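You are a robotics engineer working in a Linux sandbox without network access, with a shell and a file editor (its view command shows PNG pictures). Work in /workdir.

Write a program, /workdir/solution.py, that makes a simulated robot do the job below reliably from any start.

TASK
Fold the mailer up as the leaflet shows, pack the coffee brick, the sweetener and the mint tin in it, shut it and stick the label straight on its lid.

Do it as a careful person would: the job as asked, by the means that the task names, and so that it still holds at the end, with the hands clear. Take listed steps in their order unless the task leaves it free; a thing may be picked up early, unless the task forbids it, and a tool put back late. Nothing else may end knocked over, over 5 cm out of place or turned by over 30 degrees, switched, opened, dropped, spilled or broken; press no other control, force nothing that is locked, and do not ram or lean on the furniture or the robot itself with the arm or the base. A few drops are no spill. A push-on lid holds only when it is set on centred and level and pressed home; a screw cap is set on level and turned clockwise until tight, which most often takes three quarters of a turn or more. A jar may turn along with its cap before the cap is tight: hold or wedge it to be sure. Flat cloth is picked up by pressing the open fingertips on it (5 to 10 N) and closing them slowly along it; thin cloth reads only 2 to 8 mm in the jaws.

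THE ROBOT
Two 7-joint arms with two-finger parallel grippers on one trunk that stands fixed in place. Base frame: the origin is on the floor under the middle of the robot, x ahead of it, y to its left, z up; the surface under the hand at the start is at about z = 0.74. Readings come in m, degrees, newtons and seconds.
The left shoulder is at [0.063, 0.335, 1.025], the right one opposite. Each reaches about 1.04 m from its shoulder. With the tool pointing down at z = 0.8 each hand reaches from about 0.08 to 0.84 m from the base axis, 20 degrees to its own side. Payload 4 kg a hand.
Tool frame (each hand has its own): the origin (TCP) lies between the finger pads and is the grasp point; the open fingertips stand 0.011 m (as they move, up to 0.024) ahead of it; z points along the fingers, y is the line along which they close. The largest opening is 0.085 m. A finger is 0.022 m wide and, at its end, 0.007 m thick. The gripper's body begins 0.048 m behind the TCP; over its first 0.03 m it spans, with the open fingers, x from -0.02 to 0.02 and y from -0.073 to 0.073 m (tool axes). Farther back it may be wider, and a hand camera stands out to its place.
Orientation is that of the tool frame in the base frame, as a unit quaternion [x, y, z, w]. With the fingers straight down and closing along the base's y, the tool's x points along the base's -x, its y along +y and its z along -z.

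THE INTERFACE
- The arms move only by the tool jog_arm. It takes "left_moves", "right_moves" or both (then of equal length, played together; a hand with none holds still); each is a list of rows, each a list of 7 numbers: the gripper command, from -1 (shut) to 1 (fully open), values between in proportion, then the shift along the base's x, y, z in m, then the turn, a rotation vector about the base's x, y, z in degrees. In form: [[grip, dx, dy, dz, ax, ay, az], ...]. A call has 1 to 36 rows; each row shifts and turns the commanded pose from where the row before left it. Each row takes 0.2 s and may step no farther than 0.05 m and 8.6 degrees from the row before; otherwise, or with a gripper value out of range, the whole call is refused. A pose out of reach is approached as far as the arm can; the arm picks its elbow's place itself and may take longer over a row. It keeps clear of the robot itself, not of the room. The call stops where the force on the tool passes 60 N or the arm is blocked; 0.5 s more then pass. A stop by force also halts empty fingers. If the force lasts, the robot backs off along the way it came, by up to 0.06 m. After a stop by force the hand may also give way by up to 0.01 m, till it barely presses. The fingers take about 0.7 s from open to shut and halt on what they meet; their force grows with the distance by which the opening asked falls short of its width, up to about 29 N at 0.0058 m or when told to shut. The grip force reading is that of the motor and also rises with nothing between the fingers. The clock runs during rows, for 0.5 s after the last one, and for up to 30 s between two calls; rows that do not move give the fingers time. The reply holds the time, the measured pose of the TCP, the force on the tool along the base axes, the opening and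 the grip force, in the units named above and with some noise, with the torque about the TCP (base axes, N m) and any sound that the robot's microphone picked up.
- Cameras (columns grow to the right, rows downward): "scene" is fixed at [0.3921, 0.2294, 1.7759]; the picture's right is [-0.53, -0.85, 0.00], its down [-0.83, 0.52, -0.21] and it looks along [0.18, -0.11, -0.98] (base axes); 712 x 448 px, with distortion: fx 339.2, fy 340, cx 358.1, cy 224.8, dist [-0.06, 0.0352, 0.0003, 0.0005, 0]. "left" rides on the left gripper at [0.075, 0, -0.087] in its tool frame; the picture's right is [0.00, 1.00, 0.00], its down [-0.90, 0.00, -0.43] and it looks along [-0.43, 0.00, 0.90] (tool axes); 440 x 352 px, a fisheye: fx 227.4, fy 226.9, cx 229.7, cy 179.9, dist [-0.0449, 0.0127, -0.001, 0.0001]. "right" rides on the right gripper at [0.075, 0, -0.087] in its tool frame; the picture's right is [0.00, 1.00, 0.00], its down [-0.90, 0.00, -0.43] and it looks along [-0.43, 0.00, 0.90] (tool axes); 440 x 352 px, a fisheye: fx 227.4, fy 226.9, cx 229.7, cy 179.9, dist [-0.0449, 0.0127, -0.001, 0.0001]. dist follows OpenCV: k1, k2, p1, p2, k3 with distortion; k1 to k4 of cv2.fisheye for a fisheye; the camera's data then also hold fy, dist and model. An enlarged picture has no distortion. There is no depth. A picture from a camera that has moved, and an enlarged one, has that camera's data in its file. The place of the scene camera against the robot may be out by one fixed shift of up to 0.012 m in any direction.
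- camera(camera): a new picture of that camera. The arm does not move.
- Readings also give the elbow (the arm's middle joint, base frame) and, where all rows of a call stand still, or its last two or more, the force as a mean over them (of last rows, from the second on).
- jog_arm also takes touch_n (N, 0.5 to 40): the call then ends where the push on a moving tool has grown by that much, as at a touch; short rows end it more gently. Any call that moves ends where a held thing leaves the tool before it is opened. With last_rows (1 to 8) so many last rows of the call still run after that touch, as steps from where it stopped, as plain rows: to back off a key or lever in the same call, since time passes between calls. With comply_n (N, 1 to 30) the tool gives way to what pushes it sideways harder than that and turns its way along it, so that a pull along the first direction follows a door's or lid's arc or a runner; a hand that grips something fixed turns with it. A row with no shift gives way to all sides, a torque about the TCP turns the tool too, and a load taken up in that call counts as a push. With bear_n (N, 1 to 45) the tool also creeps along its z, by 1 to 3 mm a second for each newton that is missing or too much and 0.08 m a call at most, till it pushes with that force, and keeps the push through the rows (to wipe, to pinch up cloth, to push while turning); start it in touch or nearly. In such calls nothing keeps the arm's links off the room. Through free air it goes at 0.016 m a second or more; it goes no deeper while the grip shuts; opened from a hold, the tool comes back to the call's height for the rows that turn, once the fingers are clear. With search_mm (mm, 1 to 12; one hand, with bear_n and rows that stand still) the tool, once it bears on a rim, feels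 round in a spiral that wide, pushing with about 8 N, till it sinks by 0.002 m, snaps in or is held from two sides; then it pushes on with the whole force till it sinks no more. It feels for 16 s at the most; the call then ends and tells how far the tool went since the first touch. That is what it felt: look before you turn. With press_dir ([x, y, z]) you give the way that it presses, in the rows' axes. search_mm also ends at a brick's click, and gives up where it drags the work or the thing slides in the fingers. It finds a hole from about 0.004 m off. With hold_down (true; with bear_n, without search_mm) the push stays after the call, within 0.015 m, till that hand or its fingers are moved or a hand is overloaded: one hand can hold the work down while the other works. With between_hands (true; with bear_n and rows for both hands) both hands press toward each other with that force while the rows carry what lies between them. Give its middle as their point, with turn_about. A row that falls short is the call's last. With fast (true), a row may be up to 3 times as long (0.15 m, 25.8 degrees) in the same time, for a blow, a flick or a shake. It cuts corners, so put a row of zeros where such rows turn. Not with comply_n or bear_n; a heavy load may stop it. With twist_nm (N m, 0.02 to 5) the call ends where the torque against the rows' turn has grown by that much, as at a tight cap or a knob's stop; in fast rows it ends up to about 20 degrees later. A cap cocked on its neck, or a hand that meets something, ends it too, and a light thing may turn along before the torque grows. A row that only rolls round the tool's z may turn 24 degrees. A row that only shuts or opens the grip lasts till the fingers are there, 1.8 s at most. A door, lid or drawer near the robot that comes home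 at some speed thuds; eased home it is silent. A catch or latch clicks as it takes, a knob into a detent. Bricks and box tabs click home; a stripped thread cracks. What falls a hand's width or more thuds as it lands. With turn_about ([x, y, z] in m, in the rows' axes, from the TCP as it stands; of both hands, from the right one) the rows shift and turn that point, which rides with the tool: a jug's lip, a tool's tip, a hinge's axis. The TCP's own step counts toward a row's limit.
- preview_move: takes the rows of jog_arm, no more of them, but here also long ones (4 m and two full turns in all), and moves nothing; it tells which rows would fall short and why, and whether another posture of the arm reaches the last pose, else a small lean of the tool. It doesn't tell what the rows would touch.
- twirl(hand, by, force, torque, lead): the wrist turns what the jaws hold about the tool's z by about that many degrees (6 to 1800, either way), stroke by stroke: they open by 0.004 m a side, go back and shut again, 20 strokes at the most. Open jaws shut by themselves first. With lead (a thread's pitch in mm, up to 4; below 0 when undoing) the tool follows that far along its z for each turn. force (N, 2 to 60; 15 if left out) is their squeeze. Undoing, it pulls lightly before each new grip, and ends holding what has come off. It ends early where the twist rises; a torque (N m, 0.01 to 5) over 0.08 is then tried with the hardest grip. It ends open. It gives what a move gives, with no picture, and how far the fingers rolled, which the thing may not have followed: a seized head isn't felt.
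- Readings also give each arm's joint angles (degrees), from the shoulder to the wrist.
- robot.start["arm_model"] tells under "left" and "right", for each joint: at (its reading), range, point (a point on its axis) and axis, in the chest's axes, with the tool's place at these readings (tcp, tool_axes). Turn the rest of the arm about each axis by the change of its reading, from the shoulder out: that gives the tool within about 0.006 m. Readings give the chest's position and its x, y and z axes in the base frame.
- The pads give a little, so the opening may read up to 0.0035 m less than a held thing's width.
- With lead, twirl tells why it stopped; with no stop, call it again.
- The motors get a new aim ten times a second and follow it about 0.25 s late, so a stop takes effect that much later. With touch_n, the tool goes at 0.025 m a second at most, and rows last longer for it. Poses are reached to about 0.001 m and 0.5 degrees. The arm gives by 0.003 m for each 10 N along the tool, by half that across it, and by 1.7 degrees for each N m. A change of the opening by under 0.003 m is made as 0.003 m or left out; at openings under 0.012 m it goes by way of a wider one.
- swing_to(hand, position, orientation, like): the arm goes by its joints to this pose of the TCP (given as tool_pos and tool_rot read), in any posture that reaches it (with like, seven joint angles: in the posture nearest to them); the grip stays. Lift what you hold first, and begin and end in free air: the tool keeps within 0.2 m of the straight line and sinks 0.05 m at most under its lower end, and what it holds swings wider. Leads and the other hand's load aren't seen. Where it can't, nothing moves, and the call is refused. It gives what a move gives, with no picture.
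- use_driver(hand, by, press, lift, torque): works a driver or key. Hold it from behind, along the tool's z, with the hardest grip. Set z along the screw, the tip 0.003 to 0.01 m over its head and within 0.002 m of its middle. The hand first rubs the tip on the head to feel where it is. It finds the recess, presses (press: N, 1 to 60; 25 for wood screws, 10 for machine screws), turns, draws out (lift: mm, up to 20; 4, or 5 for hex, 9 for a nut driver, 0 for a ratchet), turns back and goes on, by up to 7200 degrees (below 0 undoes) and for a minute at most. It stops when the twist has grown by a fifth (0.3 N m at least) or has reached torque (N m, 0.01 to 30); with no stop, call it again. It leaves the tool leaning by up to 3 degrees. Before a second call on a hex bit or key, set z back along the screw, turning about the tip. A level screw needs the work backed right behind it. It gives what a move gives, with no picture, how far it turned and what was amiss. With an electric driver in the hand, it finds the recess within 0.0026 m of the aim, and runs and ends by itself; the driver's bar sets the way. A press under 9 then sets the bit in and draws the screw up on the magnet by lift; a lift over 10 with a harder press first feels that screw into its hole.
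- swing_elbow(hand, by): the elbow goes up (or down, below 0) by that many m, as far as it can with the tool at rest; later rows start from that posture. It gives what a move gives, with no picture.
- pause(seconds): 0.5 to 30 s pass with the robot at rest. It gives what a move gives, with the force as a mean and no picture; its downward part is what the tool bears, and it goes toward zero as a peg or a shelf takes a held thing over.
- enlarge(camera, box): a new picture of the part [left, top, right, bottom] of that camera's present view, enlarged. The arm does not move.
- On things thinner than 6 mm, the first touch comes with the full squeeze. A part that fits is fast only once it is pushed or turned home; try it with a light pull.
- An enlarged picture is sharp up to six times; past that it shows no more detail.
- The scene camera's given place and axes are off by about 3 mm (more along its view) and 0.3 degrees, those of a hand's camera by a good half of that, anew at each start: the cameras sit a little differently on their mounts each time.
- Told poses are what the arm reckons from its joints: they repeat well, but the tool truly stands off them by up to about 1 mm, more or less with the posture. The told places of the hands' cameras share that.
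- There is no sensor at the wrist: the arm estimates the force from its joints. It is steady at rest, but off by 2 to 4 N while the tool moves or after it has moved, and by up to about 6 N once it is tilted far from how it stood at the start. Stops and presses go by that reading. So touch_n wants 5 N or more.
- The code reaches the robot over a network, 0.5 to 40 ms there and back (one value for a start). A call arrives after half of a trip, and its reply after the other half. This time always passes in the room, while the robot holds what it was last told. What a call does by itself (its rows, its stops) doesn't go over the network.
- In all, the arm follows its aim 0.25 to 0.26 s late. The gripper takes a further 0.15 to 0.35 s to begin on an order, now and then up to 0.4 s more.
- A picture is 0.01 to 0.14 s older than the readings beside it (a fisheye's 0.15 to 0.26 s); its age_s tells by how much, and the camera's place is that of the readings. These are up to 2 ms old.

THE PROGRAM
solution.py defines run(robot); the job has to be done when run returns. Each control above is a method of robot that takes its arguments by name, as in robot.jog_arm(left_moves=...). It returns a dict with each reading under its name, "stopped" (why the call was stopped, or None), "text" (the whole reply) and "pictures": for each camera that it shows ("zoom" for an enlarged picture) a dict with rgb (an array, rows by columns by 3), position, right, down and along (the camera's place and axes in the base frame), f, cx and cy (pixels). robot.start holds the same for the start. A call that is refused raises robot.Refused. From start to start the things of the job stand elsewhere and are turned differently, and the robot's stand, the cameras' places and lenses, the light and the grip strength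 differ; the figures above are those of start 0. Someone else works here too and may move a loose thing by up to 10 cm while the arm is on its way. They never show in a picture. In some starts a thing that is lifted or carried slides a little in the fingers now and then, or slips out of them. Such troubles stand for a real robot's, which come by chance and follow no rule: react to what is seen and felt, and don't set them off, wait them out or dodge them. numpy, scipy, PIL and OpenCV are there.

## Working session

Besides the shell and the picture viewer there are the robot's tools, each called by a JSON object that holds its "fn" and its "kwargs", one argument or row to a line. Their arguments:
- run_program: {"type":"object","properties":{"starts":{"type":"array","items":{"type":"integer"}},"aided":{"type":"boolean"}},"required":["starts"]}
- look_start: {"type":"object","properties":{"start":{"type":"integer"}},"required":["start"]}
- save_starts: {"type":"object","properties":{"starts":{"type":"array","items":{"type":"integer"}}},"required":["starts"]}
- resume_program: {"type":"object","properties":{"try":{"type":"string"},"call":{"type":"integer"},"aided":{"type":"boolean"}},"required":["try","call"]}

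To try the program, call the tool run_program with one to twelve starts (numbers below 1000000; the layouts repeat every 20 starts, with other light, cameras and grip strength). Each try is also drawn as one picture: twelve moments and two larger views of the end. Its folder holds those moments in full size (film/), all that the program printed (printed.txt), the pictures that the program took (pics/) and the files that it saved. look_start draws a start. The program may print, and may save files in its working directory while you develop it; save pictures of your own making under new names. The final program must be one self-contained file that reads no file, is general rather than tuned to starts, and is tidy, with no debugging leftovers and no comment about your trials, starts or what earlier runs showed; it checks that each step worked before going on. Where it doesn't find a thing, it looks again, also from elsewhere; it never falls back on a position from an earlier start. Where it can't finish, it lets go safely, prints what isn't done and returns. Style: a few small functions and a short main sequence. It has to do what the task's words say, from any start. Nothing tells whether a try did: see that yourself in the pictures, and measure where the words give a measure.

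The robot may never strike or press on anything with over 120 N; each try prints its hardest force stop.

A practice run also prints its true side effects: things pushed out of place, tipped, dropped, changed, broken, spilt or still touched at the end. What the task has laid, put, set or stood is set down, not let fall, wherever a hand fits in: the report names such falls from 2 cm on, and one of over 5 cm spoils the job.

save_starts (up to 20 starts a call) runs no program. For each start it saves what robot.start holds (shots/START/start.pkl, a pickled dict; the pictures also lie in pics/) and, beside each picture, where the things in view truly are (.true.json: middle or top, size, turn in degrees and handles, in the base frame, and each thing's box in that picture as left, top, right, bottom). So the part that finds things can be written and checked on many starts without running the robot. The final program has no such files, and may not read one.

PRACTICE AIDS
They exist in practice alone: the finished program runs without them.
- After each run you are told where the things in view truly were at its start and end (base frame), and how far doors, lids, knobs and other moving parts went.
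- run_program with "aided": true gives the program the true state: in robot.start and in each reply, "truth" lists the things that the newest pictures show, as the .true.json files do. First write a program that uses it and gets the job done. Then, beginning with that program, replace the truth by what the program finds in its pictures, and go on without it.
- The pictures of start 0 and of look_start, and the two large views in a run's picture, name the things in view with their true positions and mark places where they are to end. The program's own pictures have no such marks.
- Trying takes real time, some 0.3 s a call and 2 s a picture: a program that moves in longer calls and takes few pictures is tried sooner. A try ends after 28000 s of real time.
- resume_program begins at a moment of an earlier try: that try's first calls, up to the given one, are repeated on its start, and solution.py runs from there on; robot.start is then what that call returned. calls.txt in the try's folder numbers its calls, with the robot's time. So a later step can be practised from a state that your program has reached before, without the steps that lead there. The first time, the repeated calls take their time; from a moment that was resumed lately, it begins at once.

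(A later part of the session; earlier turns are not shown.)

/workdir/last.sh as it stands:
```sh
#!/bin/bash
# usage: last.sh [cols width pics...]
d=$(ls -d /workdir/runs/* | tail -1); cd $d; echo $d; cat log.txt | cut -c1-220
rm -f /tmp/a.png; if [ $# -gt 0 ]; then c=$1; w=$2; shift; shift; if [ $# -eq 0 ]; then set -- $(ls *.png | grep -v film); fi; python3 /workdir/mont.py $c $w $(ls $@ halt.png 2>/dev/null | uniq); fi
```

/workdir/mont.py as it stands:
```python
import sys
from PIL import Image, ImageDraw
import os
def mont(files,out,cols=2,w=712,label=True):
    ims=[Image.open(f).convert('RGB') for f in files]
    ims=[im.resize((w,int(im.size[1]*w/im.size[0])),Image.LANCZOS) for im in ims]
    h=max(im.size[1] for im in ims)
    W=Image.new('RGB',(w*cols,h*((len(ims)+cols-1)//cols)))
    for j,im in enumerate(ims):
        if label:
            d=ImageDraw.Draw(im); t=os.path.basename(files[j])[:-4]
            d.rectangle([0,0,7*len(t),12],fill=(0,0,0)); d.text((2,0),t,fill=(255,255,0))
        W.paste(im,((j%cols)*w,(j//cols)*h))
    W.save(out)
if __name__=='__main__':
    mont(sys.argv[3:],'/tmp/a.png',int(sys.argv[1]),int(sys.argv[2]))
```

```bash
cd /workdir; ./last.sh 2 600 pinch1.png done1.png
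```

```text
/workdir/runs/037_start2
pried #5 t=252 | r 242,-8,45 e 0,0,0 F 7,-1,3 o0.0 || [0. 0.] -84.0 0 bw=88 fw=84 lbe=-17 lfe=-26 riw=24 rwt=16
creased #7 t=259 | r 131,-20,39 e -4,0,-1 F 1,-1,1 o0.0 || [0. 0.] -84.0 0 bw=88 fw=84 lbe=-17 lfe=-26 rbe=74 rfe=74 riw=139 row=3 rwt=11
pried #14 t=269 | r 174,-17,47 e 0,0,0 F 7,-1,2 o0.0 || [-0.1 -1. ] -84.0 0 bw=76 fw=82 lbe=-17 lfe=-26 rbe=69 rfe=76 riw=80 row=38 rwt=5
up #17 t=279 | r 115,-18,50 e -1,0,0 F 6,-1,2 o0.0 || [-0.1 -1. ] -84.0 0 bw=75 fw=80 lbe=-17 lfe=-26 rbe=91 rfe=92 riw=79 row=91 rwt=3
rest #20 t=282 | r 230,-18,120 e 0,0,0 F -0,-1,-0 o0.0 || [-0.1 -1. ] -84.0 0 bw=75 fw=80 lbe=-17 lfe=-26 riw=79 row=49 rwt=3
roll #23 t=286 | r 141,-12,66 e -1,0,0 F 0,2,1 o50.4 || [ 0.9 -1.1] -84.0 0 bw=75 fw=80 lbe=-17 lfe=-26 rbe=74 rfe=78 riw=82 row=49 rwt=4
roll #25 t=288 | r 129,-12,57 e -0,0,0 F 1,2,2 o50.4 || [ 0.9 -1.1] -84.0 0 bw=75 fw=80 lbe=-17 lfe=-26 rbe=76 rfe=79 riw=98 row=52 rwt=6
roll #27 t=289 | r 107,-12,71 e -0,0,-0 F 1,1,0 o50.4 || [ 0.9 -1.1] -84.0 0 bw=75 fw=80 lbe=-17 lfe=-26 rbe=82 rfe=84 riw=81 row=68 rwt=4
roll #29 t=291 | r 91,-12,74 e 0,-0,1 F 2,2,1 o50.4 || [ 0.9 -1.1] -84.0 0 bw=75 fw=80 lbe=-17 lfe=-26 rbe=88 rfe=88 riw=80 row=84 rwt=4
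roll #31 t=292 | r 87,-12,68 e 1,0,-0 F 1,1,0 o50.4 || [ 0.9 -1.1] -84.0 0 bw=75 fw=80 lbe=-17 lfe=-26 rbe=88 rfe=88 riw=84 row=84 rwt=4
roll #33 t=294 | r 84,-12,62 e -0,-0,0 F 0,-1,1 o50.4 || [ 0.9 -1.1] -84.0 0 bw=75 fw=80 lbe=-17 lfe=-26 rbe=88 rfe=89 riw=96 row=86 rwt=6
roll #35 t=295 | r 81,-11,56 e -2,1,3 F -0,-2,7 o51.2 || [ 0.9 -1.1] -84.0 0 bw=75 fw=80 lbe=-17 lfe=-26 rbe=94 rfe=90 riw=103 row=89 rwt=6
roll #37 t=296 | r 79,-11,53 e -5,1,14 F -3,-7,30 o49.2 || [ 0.9 -1.1] -84.0 0 bw=76 fw=79 lbe=-17 lfe=-26 rbe=97 rfe=100 riw=109 row=92 rwt=4
roll #39 t=298 | r 86,-10,39 e -3,2,10 F -0,-3,22 o39.6 || [ 0.9 -1.1] -84.0 0 bw=77 fw=80 lbe=-17 lfe=-26 rbe=90 rfe=90 riw=116 row=90 rwt=20
roll #41 t=300 | r 87,-10,35 e -6,2,12 F -6,-2,25 o36.8 || [ 0.9 -1.1] -84.0 0 bw=78 fw=80 lbe=-17 lfe=-26 rbe=90 rfe=90 riw=114 row=90 rwt=28
pinch #43 t=302 | r 90,-10,30 e -10,2,15 F -11,-5,32 o31.2 || [ 0.9 -1.1] -84.0 0 bw=79 fw=80 lbe=-17 lfe=-26 rbe=90 rfe=90 riw=115 row=90 rwt=37
done #47 t=308 | r 250,-50,200 e 0,0,-0 F -0,0,0 o50.4 || [ 0.9 -1.1] -84.0 0 bw=80 fw=81 lbe=-17 lfe=-26 rfe=79
```

View /tmp/a.png

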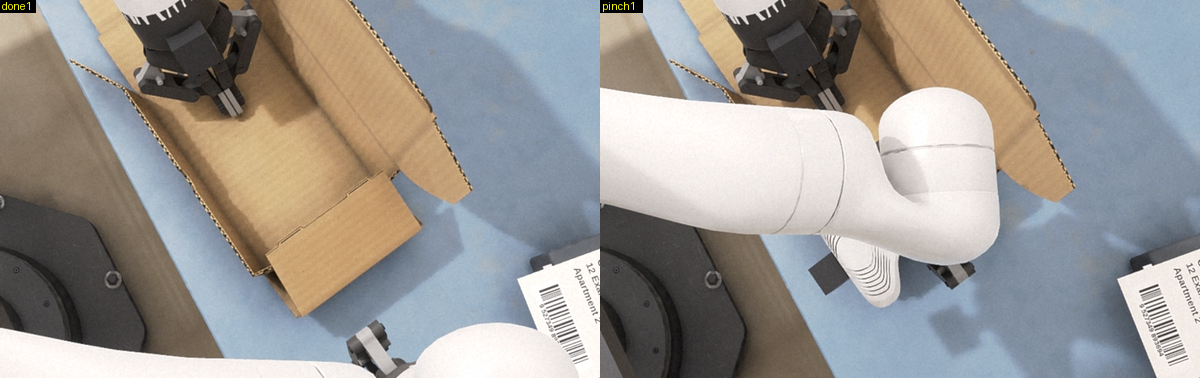

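```bash
cd /workdir; ls; ls dev; wc -l dev/*.py; cat dev/lib1.py; cat last.sh
```

```text
dev
last.sh
mont.py
pics
runs
shots
solution.py
start0
viz.py
e1.py
e2.py
e3.py
e4.py
kin.py
lib0.py
lib1.py
s1.py
   26 dev/e1.py
   28 dev/e2.py
   13 dev/e3.py
    4 dev/e4.py
   31 dev/kin.py
  105 dev/lib0.py
  130 dev/lib1.py
  109 dev/s1.py
  446 total
import numpy as np, cv2, pickle
from scipy.spatial.transform import Rotation as Rot
from PIL import Image
np.set_printoptions(precision=1, suppress=True, linewidth=160)
X, Y, Z = np.eye(3)
sin=lambda a:np.sin(np.radians(a)); cos=lambda a:np.cos(np.radians(a))
def unit(v): v=np.asarray(v,float); return v/np.linalg.norm(v)
def rot(axis,deg): return Rot.from_rotvec(np.radians(deg)*unit(axis)).as_matrix()
def tool(along, cam):
    z=unit(along); x=unit(np.asarray(cam,float)-z*np.dot(cam,z)); return np.column_stack([x,np.cross(z,x),z])
def project(p,P):
    P=np.asarray(P,float); d=P-np.asarray(p['position'])
    x,y,z=d@np.asarray(p['right']),d@np.asarray(p['down']),d@np.asarray(p['along'])
    k=p.get('dist'); fy=p.get('fy',p['f'])
    if p.get('model')=='fisheye':
        r=np.hypot(x,y)+1e-12; t=np.arctan2(r,z); td=t*(1+k[0]*t**2+k[1]*t**4+k[2]*t**6+k[3]*t**8)
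        u,v=x/r*td,y/r*td
    else:
        u,v=x/z,y/z
        if k is not None:
            r2=u*u+v*v; s=1+k[0]*r2+k[1]*r2**2+k[4]*r2**3
            u,v=u*s+2*k[2]*u*v+k[3]*(r2+2*u*u),v*s+k[2]*(r2+2*v*v)+2*k[3]*u*v
    return np.stack([p['f']*u+p['cx'],fy*v+p['cy']],-1)
TIP=0.0235
LOG=open('log.txt','w')
def print(*a): LOG.write(' '.join(map(str,a))+'\n'); LOG.flush()
def G(mm): return float(np.clip(mm/42.5-1,-1,1))
class Halt(Exception): pass
class Bot:
    """poses in the mailer frame, mm; waypoints (x,y,z[,R][,grip mm])"""
    def __init__(s,robot):
        s.r=robot; s.last=robot.start; s.cmd={}; s.grip={}; s.pics=dict(robot.start.get('pictures',{})); s.T={}; s.now={}
        for h in ('left','right'):
            s.cmd[h]=s.pose(h); s.grip[h]=G(s.last[h+'_opening']*1000)
            if s.grip[h]<-0.9: s.grip[h]=-1
        s.note(robot.start)
        if 'mailer' not in s.T: s.note(robot.camera(camera='scene'))
        s.frame()
    def note(s,r):
        s.n=getattr(s,'n',-1)+1
        if 'left_tool_pos' in r: s.last=r
        s.pics.update(r.get('pictures') or {})
        t=r.get('truth')
        if t:
            s.now={}
            for x in (t if isinstance(t,list) else t['things']): s.T[x['name']]=x; s.now[x['name']]=x
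        return r
    def pose(s,h):
        R=Rot.from_quat(s.last[h+'_tool_rot']).as_matrix()
        return np.array(s.last[h+'_tool_pos'])+R[:,2]*TIP,R
    def sync(s,h): s.cmd[h]=s.pose(h)
    def parse(s,h,w):
        p,R=s.cmd[h]; w=list(w); g=None
        if w and np.ndim(w[0])==0 and len(w)>=3: p=s.P(*w[:3]); w=w[3:]
        for e in w:
            if np.ndim(e)==2: R=s.R@e
            elif np.ndim(e)==1: p=s.P(*e)
            else: g=G(e)
        return p,R,g
    def move(s,left=None,right=None,speed=0.15,turn=40,wait=0,**kw):
        W={h:(w if isinstance(w,list) else [w]) for h,w in (('left',left),('right',right)) if w is not None}
        rows={h:[] for h in W}
        for k in range(max(len(w) for w in W.values())):
            goal={};n=1
            for h,w in W.items():
                p0,R0=s.cmd[h]; p1,R1,g=s.parse(h,w[min(k,len(w)-1)])
                if g is not None: s.grip[h]=g
                rv=Rot.from_matrix(R1@R0.T).as_rotvec(); goal[h]=(p0,R0,p1,R1,rv)
                n=max(n,int(np.ceil(np.linalg.norm(p1-p0)/(min(speed,0.22)*0.2)-1e-6)),int(np.ceil(np.degrees(np.linalg.norm(rv))/(min(turn,42)*0.2)-1e-6)))
            for h,(p0,R0,p1,R1,rv) in goal.items():
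                prev=p0-R0[:,2]*TIP
                for i in range(1,n+1):
                    R=Rot.from_rotvec(rv*i/n).as_matrix()@R0; t=p0+(p1-p0)*i/n-R[:,2]*TIP
                    rows[h].append([float(s.grip[h]),*map(float,t-prev),*map(float,np.degrees(rv)/n)]); prev=t
                s.cmd[h]=(p1,R1)
        for h in rows: rows[h]+=[[float(s.grip[h]),0,0,0,0,0,0]]*wait
        N=len(next(iter(rows.values())))
        for i in range(0,N,36):
            r=s.note(s.r.jog_arm(**{h+'_moves':v[i:i+36] for h,v in rows.items()},**kw)); short=False
            for l in r['text'].split('\n'):
                if any(w in l for w in ('short','sound','click','heard','note','reach')): print('   TEXT',l[:200]); short|='short' in l
            if r['stopped'] or short:
                print('   STOP',(r['stopped'] or '')[:90])
                for h in rows: s.sync(h)
                if 'held thing' not in (r['stopped'] or '') and 'touch_n' not in kw: s.rep('HALT'); s.shot('halt'); raise Halt
                if 'held thing' in (r['stopped'] or ''): return s.move(**{h:w[-1] for h,w in W.items()},speed=speed,turn=turn,wait=wait,**kw)
                break
        if 'bear_n' in kw or 'comply_n' in kw:
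            for h in rows: s.sync(h)
        return r
    def go(s,h,w,**kw): return s.move(**{h:w},**kw)
    def frame(s):
        m=s.T['mailer']; s.O=np.array([*m['centre'][:2],0.74]); s.R=rot(Z,m['yaw']+90)@rot(Z,-90)
    def P(s,x,y,z): return s.O+s.R@np.array([x,y,z])/1000
    def loc(s,p): return np.round(s.R.T@(np.asarray(p)-s.O)*1000,1)
    def rep(s,tag,hs=('left','right')):
        o=tag+' #%d t=%.0f'%(s.n,s.last['clock'])
        for h in hs:
            f=lambda v:','.join('%.0f'%e for e in v); o+=' | %s %s e %s F %s o%.1f'%(h[0],f(s.loc(s.pose(h)[0])),f(s.R.T@(s.pose(h)[0]-s.cmd[h][0])*1000),f(s.R.T@s.last[h+'_contact_force']),s.last[h+'_opening']*1000)
        print(o,'||',s.ang())
    def ang(s):
        ab=lambda n:''.join(w[0] for w in n.split()[1:]) if n not in('mailer lid',) else 'lid'
        m=s.now.get('mailer')
        return (' '.join(map(str,(s.loc(m['centre'])[:2],m['yaw'],m['tilt']))) if m else '')+' '+(' '.join('%s=%.0f'%(ab(n),t['now']) for n,t in sorted(s.now.items()) if 'now' in t and n.startswith('mailer') and abs(t['now'])>1.5))
    def shot(s,name,c=(0,50,0),half=0.25,cam='scene'):
        if cam!='scene':
            r=s.note(s.r.camera(camera=cam)); Image.fromarray(r['pictures'][cam]['rgb']).save(name+'.png'); return r['pictures'][cam]
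        if 'scene' not in s.pics: s.note(s.r.camera(camera='scene'))
        p=s.pics['scene']; u,v=project(p,s.P(*c)); w=half*p['f']/np.linalg.norm(s.P(*c)-p['position'])
        box=[int(max(0,u-w*1.3)),int(max(0,v-w)),int(min(712,u+w*1.3)),int(min(448,v+w))]
        r=s.note(s.r.enlarge(camera='scene',box=box)); Image.fromarray(r['pictures']['zoom']['rgb']).save(name+'.png'); return r['pictures']['zoom']
    def swing(s,h,tip,R,grip=None,j3=0):
        tip=s.P(*tip); R=s.R@R
        t=tip-R[:,2]*TIP; w=t-R[:,2]*0.31; sg=1 if h=='right' else -1
        j1=np.degrees(np.arctan2(sg*w[1]+0.335,w[0]-0.06))
        c=R[:,0]-R[2,0]/(R[2,2]-1)*(R[:,2]-Z); j7=(sg*np.degrees(np.arctan2(c[1],c[0]))-j1+180)%360-180
        r=s.note(s.r.swing_to(hand=h,position=list(map(float,t)),orientation=list(map(float,Rot.from_matrix(R).as_quat())),like=[float(j1),40,j3,85,0,55,float(j7)]))
        s.cmd[h]=(tip,R)
        if r['stopped']: print('   SWINGSTOP',r['stopped']); s.sync(h)
        if grip is not None and G(grip)!=s.grip[h]: s.go(h,(grip,))
        print('   swing',h,s.last[h+'_joint angles'])
    def hold(s,h,x,y,n=35):
        s.go(h,[(x,y,40),(x,y,11)])
        s.go(h,(),wait=8,bear_n=n,hold_down=True,press_dir=[0,0,-1])
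    def lift(s,h,z=60):
        p=s.loc(s.pose(h)[0]); s.go(h,(p[0],p[1],z))
    def pause(s,t): s.note(s.r.pause(seconds=t))
def run(robot):
    try: main(Bot(robot))
    except Halt: pass
#!/bin/bash
# usage: last.sh [cols width pics...]
d=$(ls -d /workdir/runs/* | tail -1); cd $d; echo $d; cat log.txt | cut -c1-220
rm -f /tmp/a.png; if [ $# -gt 0 ]; then c=$1; w=$2; shift; shift; if [ $# -eq 0 ]; then set -- $(ls *.png | grep -v film); fi; python3 /workdir/mont.py $c $w $(ls $@ halt.png 2>/dev/null | uniq); fi
```

```bash
cd /workdir; cat dev/s1.py; cat dev/e4.py
```

```text
def hold(b,h,x,y,n=32,side=(0,0),z=9):
    b.go(h,[(x,y,z+60),(x,y,z+5)])
    f0=np.array(b.last[h+'_contact_force'])
    b.go(h,(x,y,z-14),speed=0.04,wait=2)
    for i in range(2):
        f=b.R.T@(b.last[h+'_contact_force']-f0)
        d=(f-[*side,n])/[1.5,1.5,1.8]
        b.go(h,tuple(b.loc(b.cmd[h][0])+d),speed=0.04,wait=2)
def unhold(b,h,z=100):
    p=b.loc(b.pose(h)[0]); b.go(h,[(p[0],p[1],p[2]+2),(p[0],p[1],z)],speed=0.08)
def pry(b,h,edge,out,L,n,rise,gap=6,far=0):
    """push on a free edge with n newtons and raise it"""
    edge=np.array(edge,float); out=unit(out); d=list(b.R@[*-out,0])
    p=edge+out*(11.3+gap)
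    b.go(h,[(*(p+out*far),50),(*(p+out*far),6),(*p,4)]); b.go(h,[(*p,-1.0),(*(p-out*(gap+4)),-1.0)],speed=0.03,wait=1)
    b.go(h,(),wait=5,bear_n=n,press_dir=d)
    p=b.loc(b.cmd[h][0])[:2]
    b.go(h,[(*(p-out*(L-np.sqrt(L*L-z*z))),z) for z in np.linspace(0,rise,5)[1:]],speed=0.02,bear_n=n,press_dir=d); b.rep('pried',[h])
def back_off(b,h,out,far=25):
    p=b.loc(b.pose(h)[0]); q=p[:2]+unit(out)*far; b.go(h,(*q,p[2]),wait=2); b.sync(h)
def slide(b,xy,yaw,dg=1):
    at=lambda s,o,z:np.array((s*(173.3+o),s*dg*(74.3+o),z))
    H=(('left',-1),('right',1))
    for h,s in H: b.swing(h,at(s,9,100),tool((0,0,-1),(s,0,0)),0)
    b.move(**{h:[tuple(at(s,9,10))] for h,s in H})
    b.move(**{h:[tuple(at(s,9,-0.7)),tuple(at(s,-2.5,-0.7))] for h,s in H},speed=0.03,wait=1); b.rep('caged')
    a=yaw-np.degrees(np.arctan2(b.R[1,0],b.R[0,0])); d=b.loc([*xy,0.74])
    b.move(**{h:[(*(d*t+rot(Z,a*t)@at(s,-2.5,-0.7)),rot(Z,a*t)@tool((0,0,-1),(s,0,0))) for t in np.linspace(0,1,6)[1:]] for h,s in H},speed=0.08,wait=1); b.rep('slid')
    b.O=np.array([*xy,0.74]); b.R=rot(Z,yaw)
    b.move(**{h:[tuple(at(s,-2.5,0.5)),tuple(at(s,9,1)),tuple(at(s,9,100))] for h,s in H},speed=0.1); b.rep('free')
    b.frame(); print(b.T['mailer']['centre'],b.T['mailer']['yaw'])
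def flap(b):
    h='right'
    b.go('left',(-20,180,130,tool((0.7,0,-1),(-1,0,0))))
    b.swing(h,(60,330,130),tool((-0.36,0,-1),(0,1,0)))
    hold(b,'left',-20,180,side=(0,-3))
    pry(b,h,(45,328.5),(0,1),63.5,14,33); back_off(b,h,(0,1)); b.frame()
    pry(b,h,(45,328.5),(0,1),63.5,12,43); p=b.loc(b.cmd[h][0]); b.go(h,[(45,p[1]-15,47),(45,270,47)],speed=0.06); b.rep('over'); back_off(b,h,(0,1),60); b.frame()
    def at(a,r=48,x=65): return (x,265+11.3+r*cos(a)+1.2*sin(a),2.7+r*sin(a)-1.2*cos(a))
    b.go(h,[(65,325,38),(65,295,42)]+[at(t) for t in (90,105,120,135)],speed=0.1,wait=1); b.rep('fold')
    b.go(h,[at(120),at(90),(65,305,50),(65,305,100)]); b.rep('rest',['right'])
    unhold(b,'left',120); b.frame()
def back_wall(b):
    h='right'
    b.go('left',(-200,20,120,tool((0.6,0,-1),(-1,0,0))))
    hold(b,'left',-200,20)
    RP=lambda psi:tool((-0.0,-cos(psi),-sin(psi)),(1,0,0)); R0=198.5
    b.go(h,[(30,275,110,RP(100),85)]); b.go(h,[(30,275,25)])
    b.go(h,(0,),wait=3); b.go(h,(30,263,35),wait=2); b.rep('pinch')
    arc=lambda L:[(30,66.5+R0*cos(a)+35*cos(psi),1.2+R0*sin(a)+35*sin(psi),RP(psi)) for a,psi in L]
    b.go(h,arc(((10,100),(20,100),(35,100),(50,100),(70,100),(90,103),(110,112),(122,115))),speed=0.1); b.rep('arc',[h]); b.pause(3)
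    b.go(h,arc(((105,105),(90,92))),speed=0.1)
    b.go(h,(85,),wait=2); p=b.loc(b.cmd[h][0]); b.go(h,(p[0],p[1]+30,p[2]+60)); b.sync(h); b.shot('a'); b.rep('let go')
def back_over(b):
    h='right'
    def at(a,r=130,x=20): return (x,66.5+r*cos(a)+11.3+1.2*sin(a),1.2+r*sin(a)-1.2*cos(a))
    b.go(h,[(20,250,290,tool((-0.2,0,-1),(0,1,0)),0),(20,250,130),(20,160,125)]+[at(t) for t in (75,90,105,120)]+[at(122,90),at(124,52)],speed=0.12); b.rep('lid124')
    for t in (135,145,152,158): b.go(h,at(t,52),speed=0.06); b.rep('lid%d'%t,[h])
    b.shot('b'); b.pause(10); b.rep('held',[h])
    b.go(h,[at(t,52) for t in (140,120,100)]+[(20,140,60),(200,170,200)],speed=0.12); unhold(b,'left',150); b.sync('left'); b.shot('c'); b.frame(); b.rep('back'); b.shot('l',cam='left'); b.rep('back')
def carry(b,h,xy,yaw=-90):
    s=1 if h=='right' else -1; R=tool((0,0,-1),(s,0,0))
    b.go(h,[(s*45,-70,150,R,60),(s*45,-70,35)]); b.go(h,(0,),wait=3); b.rep('wall',[h])
    a=yaw-np.degrees(np.arctan2(b.R[1,0],b.R[0,0])); d=b.loc([*xy,0.74])
    b.go(h,(*(d+rot(Z,a)@(s*45,-68,35)),rot(Z,a)@R),speed=0.08,wait=1); b.O=np.array([*xy,0.74]); b.R=rot(Z,yaw)
    b.go(h,(60,),wait=2); b.go(h,(s*45,-70,120)); b.shot('carried'); b.rep('carried',[h]); b.frame()
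def front_wall(b):
    b.go('left',(-20,40,100,tool((0.7,-0.1,-1),(-1,0,0))))
    b.swing('right',(25,-152,80),tool((0,0,-1),(0,-1,0)))
    hold(b,'left',0,45,side=(0,3))
    pry(b,'right',(25,-135),(0,-1),68.5,14,35); back_off(b,'right',(0,-1)); b.frame()
    pry(b,'right',(25,-135),(0,-1),68.5,12,46); p=b.loc(b.cmd['right'][0]); b.go('right',[(25,p[1]+15,50),(25,-72,50)],speed=0.06); back_off(b,'right',(0,-1),70); b.frame()
    def at(a,r=52,x=70): return (x,-66.5-11.3-r*cos(a)-1.2*sin(a),1.2+r*sin(a)-1.2*cos(a))
    b.go('right',[(70,-140,38),(70,-100,45)]+[at(t) for t in (90,105,120,135,150)],speed=0.1,wait=1)
    b.go('right',at(156),speed=0.05); b.pause(10); b.rep('fold')
    b.go('right',[at(140),at(120),at(90),(70,-110,50),(70,-130,120)]); b.rep('rest',['right'])
    unhold(b,'left',130); b.frame()
def drag(b,h,p,d):
    b.go(h,[(*p,90),(*p,14)]); b.go(h,(*p,-2),speed=0.05,wait=1)
    q=np.add(p,d); b.go(h,(*(q+unit(d)*5),-2),speed=0.06,wait=1); b.go(h,(*q,-2)); b.rep('drag',[h]); unhold(b,h); b.frame()
def ears(b,h,s,peak=150):
    for e,R in ((-1,tool((-0.45*s,-0.2,-1),(s,0,0))),(1,tool((-0.55*s,0.35,-1),(s,0,0)))):
        def at(a,r=46,z=22):
            o=11+4*sin(a)
            return (s*(100+r*cos(a)+o*sin(a)),e*(69-r*sin(a)+o*cos(a)),z)
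        b.go(h,[(s*200,e*30,110,R),(s*190,e*135,110),(s*143,e*135,22),(s*143,e*100,22)])
        b.go(h,[at(a) for a in (0,30,60,90)],speed=0.08); b.rep("ear90",[h])
        b.go(h,[at(a) for a in (110,peak)],speed=0.08,wait=2); b.pause(5); b.rep('ear',[h])
        b.shot('ear%d%d'%(s,e),c=(0,0,30),half=0.17)
        b.go(h,[at(a) for a in (120,90,70)]+[(s*150,e*10,40),(s*190,e*10,110)],speed=0.1); b.rep('rest',[h])
def side_crease(b,h,s):
    b.go(h,(s*265,0,110,tool((0,0,-1),(s,0,0)),0))
    pry(b,h,(s*246,-8),(s,0),74,10,46)
    p=b.loc(b.cmd[h][0]); b.go(h,[(p[0]-s*15,-10,46),(s*195,-20,45),(s*175,-20,40),(s*150,-20,40),(s*135,-20,40)],speed=0.06); b.pause(3); b.rep('creased',[h]); b.shot('cr'); assert b.T['mailer %s inner wall'%h]['now']+b.T['mailer %s wall top'%h]['now']>60
    b.go(h,[(s*200,-20,45),(s*235,-20,45)]); b.sync(h)
def side_up(b,h,s):
    pry(b,h,(s*180,-18),(s,0),74,10,48,far=35)
    p=b.loc(b.cmd[h][0]); b.go(h,[(p[0]-s*15,-18,50),(s*116,-18,50)],speed=0.06); b.pause(8); b.shot('up%d'%s,c=(s*60,0,30),half=0.17); b.rep('up',[h]); 
    b.go(h,[(s*190,-18,50)]); b.sync(h); b.go(h,(s*230,-18,120)); b.shot('rest%d'%s,c=(s*60,0,30),half=0.17); b.rep('rest',[h])
def side_roll(b,h,s):
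    w=50
    def at(beta,r,off,lean,g=w):
        u=np.array([cos(beta),sin(beta)]); n=np.array([-sin(beta),cos(beta)]); c=np.array([103.2,1.2])+r*u+off*n+np.array([-cos(lean),sin(lean)])*g/2
        return (s*c[0],-12,c[1],tool((-s*sin(lean),0,-cos(lean)),(0,-1,0)),g)
    b.go(h,at(50,110,-12,50))
    for a in ((50,70,-12,50),(50,55,-9,50),(70,55,-2,50),(87,55,-2,45),(87,55,-2,30),(87,55,-2,15),(87,50,-2,5),(87,38,-2,0,46),(88,28,-2,0,36),(90,22,-2,0,24)):
        b.go(h,at(*a),speed=0.06); b.shot('r%d_%d'%a[:2],c=(s*60,0,30),half=0.17); b.rep('roll',[h])
    b.go(h,(s*100,-12,15,0),wait=3); b.shot('pinch%d'%s,c=(s*60,0,30),half=0.17); b.rep('pinch',[h])
    b.go(h,(50,),wait=2); b.go(h,(s*100,-12,150));  b.go(h,(s*250,-50,200)); b.shot('done%d'%s,c=(s*60,0,30),half=0.17); b.rep('done',[h])
def main(b):
    side_crease(b,'right',1)
    side_up(b,'right',1)
    side_roll(b,'right',1)
```

```bash
cd /workdir; ls runs | tail -15; ./last.sh 4 400 | tail -40; ls runs/037*; cat runs/032_start2/log.txt | cut -c1-250 | tail -50
```

```text
023_start2
024_start2
025_start2
026_start2
027_start2
028_start2
029_start2
030_start2
031_start2
032_start2
033_start2
034_start2
035_start2
036_start2
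037_start2
/workdir/runs/037_start2
pried #5 t=252 | r 242,-8,45 e 0,0,0 F 7,-1,3 o0.0 || [0. 0.] -84.0 0 bw=88 fw=84 lbe=-17 lfe=-26 riw=24 rwt=16
creased #7 t=259 | r 131,-20,39 e -4,0,-1 F 1,-1,1 o0.0 || [0. 0.] -84.0 0 bw=88 fw=84 lbe=-17 lfe=-26 rbe=74 rfe=74 riw=139 row=3 rwt=11
pried #14 t=269 | r 174,-17,47 e 0,0,0 F 7,-1,2 o0.0 || [-0.1 -1. ] -84.0 0 bw=76 fw=82 lbe=-17 lfe=-26 rbe=69 rfe=76 riw=80 row=38 rwt=5
up #17 t=279 | r 115,-18,50 e -1,0,0 F 6,-1,2 o0.0 || [-0.1 -1. ] -84.0 0 bw=75 fw=80 lbe=-17 lfe=-26 rbe=91 rfe=92 riw=79 row=91 rwt=3
rest #20 t=282 | r 230,-18,120 e 0,0,0 F -0,-1,-0 o0.0 || [-0.1 -1. ] -84.0 0 bw=75 fw=80 lbe=-17 lfe=-26 riw=79 row=49 rwt=3
roll #23 t=286 | r 141,-12,66 e -1,0,0 F 0,2,1 o50.4 || [ 0.9 -1.1] -84.0 0 bw=75 fw=80 lbe=-17 lfe=-26 rbe=74 rfe=78 riw=82 row=49 rwt=4
roll #25 t=288 | r 129,-12,57 e -0,0,0 F 1,2,2 o50.4 || [ 0.9 -1.1] -84.0 0 bw=75 fw=80 lbe=-17 lfe=-26 rbe=76 rfe=79 riw=98 row=52 rwt=6
roll #27 t=289 | r 107,-12,71 e -0,0,-0 F 1,1,0 o50.4 || [ 0.9 -1.1] -84.0 0 bw=75 fw=80 lbe=-17 lfe=-26 rbe=82 rfe=84 riw=81 row=68 rwt=4
roll #29 t=291 | r 91,-12,74 e 0,-0,1 F 2,2,1 o50.4 || [ 0.9 -1.1] -84.0 0 bw=75 fw=80 lbe=-17 lfe=-26 rbe=88 rfe=88 riw=80 row=84 rwt=4
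roll #31 t=292 | r 87,-12,68 e 1,0,-0 F 1,1,0 o50.4 || [ 0.9 -1.1] -84.0 0 bw=75 fw=80 lbe=-17 lfe=-26 rbe=88 rfe=88 riw=84 row=84 rwt=4
roll #33 t=294 | r 84,-12,62 e -0,-0,0 F 0,-1,1 o50.4 || [ 0.9 -1.1] -84.0 0 bw=75 fw=80 lbe=-17 lfe=-26 rbe=88 rfe=89 riw=96 row=86 rwt=6
roll #35 t=295 | r 81,-11,56 e -2,1,3 F -0,-2,7 o51.2 || [ 0.9 -1.1] -84.0 0 bw=75 fw=80 lbe=-17 lfe=-26 rbe=94 rfe=90 riw=103 row=89 rwt=6
roll #37 t=296 | r 79,-11,53 e -5,1,14 F -3,-7,30 o49.2 || [ 0.9 -1.1] -84.0 0 bw=76 fw=79 lbe=-17 lfe=-26 rbe=97 rfe=100 riw=109 row=92 rwt=4
roll #39 t=298 | r 86,-10,39 e -3,2,10 F -0,-3,22 o39.6 || [ 0.9 -1.1] -84.0 0 bw=77 fw=80 lbe=-17 lfe=-26 rbe=90 rfe=90 riw=116 row=90 rwt=20
roll #41 t=300 | r 87,-10,35 e -6,2,12 F -6,-2,25 o36.8 || [ 0.9 -1.1] -84.0 0 bw=78 fw=80 lbe=-17 lfe=-26 rbe=90 rfe=90 riw=114 row=90 rwt=28
pinch #43 t=302 | r 90,-10,30 e -10,2,15 F -11,-5,32 o31.2 || [ 0.9 -1.1] -84.0 0 bw=79 fw=80 lbe=-17 lfe=-26 rbe=90 rfe=90 riw=115 row=90 rwt=37
done #47 t=308 | r 250,-50,200 e 0,0,-0 F -0,0,0 o50.4 || [ 0.9 -1.1] -84.0 0 bw=80 fw=81 lbe=-17 lfe=-26 rfe=79
calls.txt
cr.png
done1.png
film
film.png
log.txt
pics
pinch1.png
printed.txt
r50_55.png
r50_70.png
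r70_55.png
r87_38.png
r87_50.png
r87_55.png
r88_28.png
r90_22.png
rest1.png
solution.py
up1.png
   swing left [50.3, 21.7, 13.9, 119.3, -8.2, 39.9, -131.2]
   swing right [10.2, 37.4, -2.0, 89.0, 1.5, 53.5, -92.8]
caged #6 t=33 | l -173,-74,0 e -2,-2,1 F -3,-4,4 o0.0 | r 174,73,1 e 3,2,2 F 3,4,2 o0.0 || [ 0.8 -1.2] -80.0 0 
slid #7 t=35 | l -184,-86,0 e -2,0,1 F -3,1,4 o0.0 | r 183,-3,1 e 4,2,1 F 6,3,2 o0.0 || [  0.2 -44.7] -90.0 0 
free #8 t=37 | l -182,-84,101 e -0,-1,1 F 0,-0,0 o0.0 | r 183,84,101 e 0,0,1 F -0,-1,-1 o0.0 || [0. 0.] -90.0 0 
[0.4, -0.07, 0.742] -90.0
   swing right [20.5, 24.7, -39.6, 128.4, 27.6, 35.4, 99.4]
pried #18 t=62 | r 27,-135,35 e 0,0,0 F 2,-11,1 o0.0 || [1. 1.] -90.0 0 fw=32
pried #23 t=71 | r 25,-116,45 e 0,0,0 F -0,-3,-2 o0.0 || [0. 0.] -90.0 0 fw=56
fold #28 t=89 | l -1,45,9 e 4,7,19 F 1,6,34 o0.0 | r 70,-32,26 e 0,-1,3 F -0,-5,9 o0.0 || [0. 0.] -90.0 0 fw=153 lfe=-51 rfe=-51
rest #29 t=91 | r 70,-130,120 e 0,-0,0 F 1,-0,-1 o0.0 || [0. 0.] -90.0 0 fw=91 lfe=-26 rfe=-26
   swing right [10.1, 60.6, 10.2, 38.3, -29.0, 81.0, -0.5]
pried #40 t=114 | r 48,329,34 e 0,0,0 F 2,12,3 o0.0 || [-3. -2.] -91.0 0 tf=29
pried #45 t=124 | r 45,319,42 e 0,0,0 F -1,7,2 o0.0 || [0. 0.] -91.0 0 tf=50
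over #46 t=125 | l -19,181,9 e 5,2,22 F -1,-4,33 o0.0 | r 46,268,44 e 1,-2,-3 F 1,5,-1 o0.0 || [0. 0.] -91.0 0 tf=104
fold #48 t=129 | l -19,181,9 e 5,2,22 F -1,-4,33 o0.0 | r 65,245,39 e -0,2,2 F 1,5,2 o0.0 || [0. 0.] -91.0 0 tf=133
rest #49 t=130 | r 64,305,100 e -1,0,-0 F 0,-1,0 o0.0 || [0. 0.] -91.0 0 tf=67
pinch #59 t=147 | l -199,20,8 e 2,3,15 F 2,2,33 o0.0 | r 29,264,34 e -1,1,-1 F -2,0,0 o3.2 || [1. 2.] -91.0 0 lfe=-26 lid=2 tf=97
arc #60 t=153 | r 30,-52,200 e -0,1,-2 F -0,4,-2 o3.2 || [0. 0.] -91.0 0 fw=90 lfe=-26 liw=5 low=-8 lwt=3 lid=6 tf=-10
let go #65 t=163 | l -199,20,8 e 2,3,15 F 2,1,35 o0.0 | r 30,95,294 e 0,0,0 F -1,0,0 o85.2 || [1. 0.] -91.0 0 bw=59 lfe=-26 tf=18
lid124 #66 t=171 | l -199,20,8 e 2,3,15 F 2,1,33 o0.0 | r 20,51,45 e -0,1,-0 F 1,1,3 o0.0 || [1. 0.] -91.0 0 bw=124 fw=90
lid135 #67 t=172 | r 20,44,39 e -0,2,-0 F -1,3,2 o0.0 || [1. 0.] -91.0 0 bw=134 fw=90
lid145 #68 t=172 | r 20,42,36 e -0,6,4 F 1,6,10 o0.0 || [1. 0.] -91.0 0 bw=138 fw=90 lbe=-3 rbe=-3
lid152 #69 t=173 | r 20,40,35 e -0,8,8 F 0,7,16 o0.0 || [1. 0.] -91.0 0 bw=141 fw=90 lbe=-7 rbe=-7
lid158 #70 t=174 | r 20,39,33 e -0,9,11 F 2,6,23 o0.0 || [1. 0.] -91.0 0 bw=143 fw=90 lbe=-12 rbe=-12
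held #72 t=185 | r 20,35,27 e -0,5,5 F 1,4,13 o0.0 || [1. 0.] -91.0 0 bw=151 fw=90 lbe=-39 rbe=-39
back #75 t=191 | l -201,21,150 e 0,0,0 F 2,2,0 o0.0 | r 199,172,200 e -1,1,-0 F -1,0,1 o0.0 || [0. 0.] -91.0 0 lbe=-17 lfe=-26 rbe=-17
back #76 t=191 | l -201,21,150 e 0,0,0 F 2,2,0 o0.0 | r 199,172,200 e -1,1,-0 F -1,0,1 o0.0 || [0. 0.] -91.0 0 lbe=-17 lfe=-26 rbe=-17
wall #79 t=200 | l -45,-70,36 e 0,1,1 F 1,0,-1 o2.8 || [-0.9 -3. ] -91.0 0 bw=88 fw=90 lbe=-17 lfe=-26 rfe=-26
carried #83 t=204 | l -45,-70,121 e 0,0,1 F 1,-1,0 o59.6 || [-0. -1.] -90.0 0 bw=85 fw=90 lbe=-17 lfe=-26 rfe=-26 tf=21
ear90 #90 t=216 | r 114,-22,22 e -1,1,-0 F 1,0,1 o0.0 || [-2.  1.] -90.0 0 bw=85 fw=87 lbe=-17 lfe=-26 rbe=-17 rfe=84
ear #92 t=224 | r 81,-24,21 e -1,1,-1 F 1,1,2 o0.0 || [-2.  1.] -90.0 0 bw=85 fw=86 lbe=-17 lfe=-26 rbe=-17 rfe=128
rest #94 t=227 | r 189,-9,109 e -1,1,-1 F 0,0,1 o0.0 || [-2.  1.] -90.0 0 bw=85 fw=86 lbe=-17 lfe=-26 rfe=74
ear90 #96 t=232 | r 114,23,22 e -0,0,-0 F 3,-0,3 o0.0 || [-8.  9.] -84.0 0 bw=92 fw=85 lbe=-17 lfe=-26 rbe=78 rfe=75
ear #98 t=239 | r 80,25,22 e -1,1,-0 F 2,-1,2 o0.0 || [-7.  9.] -84.0 0 bw=89 fw=84 lbe=-17 lfe=-26 rbe=111 rfe=105
rest #100 t=242 | r 190,11,110 e -0,1,-0 F 0,0,1 o0.0 || [-7.  9.] -84.0 0 bw=88 fw=84 lbe=-17 lfe=-26 rfe=74
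```

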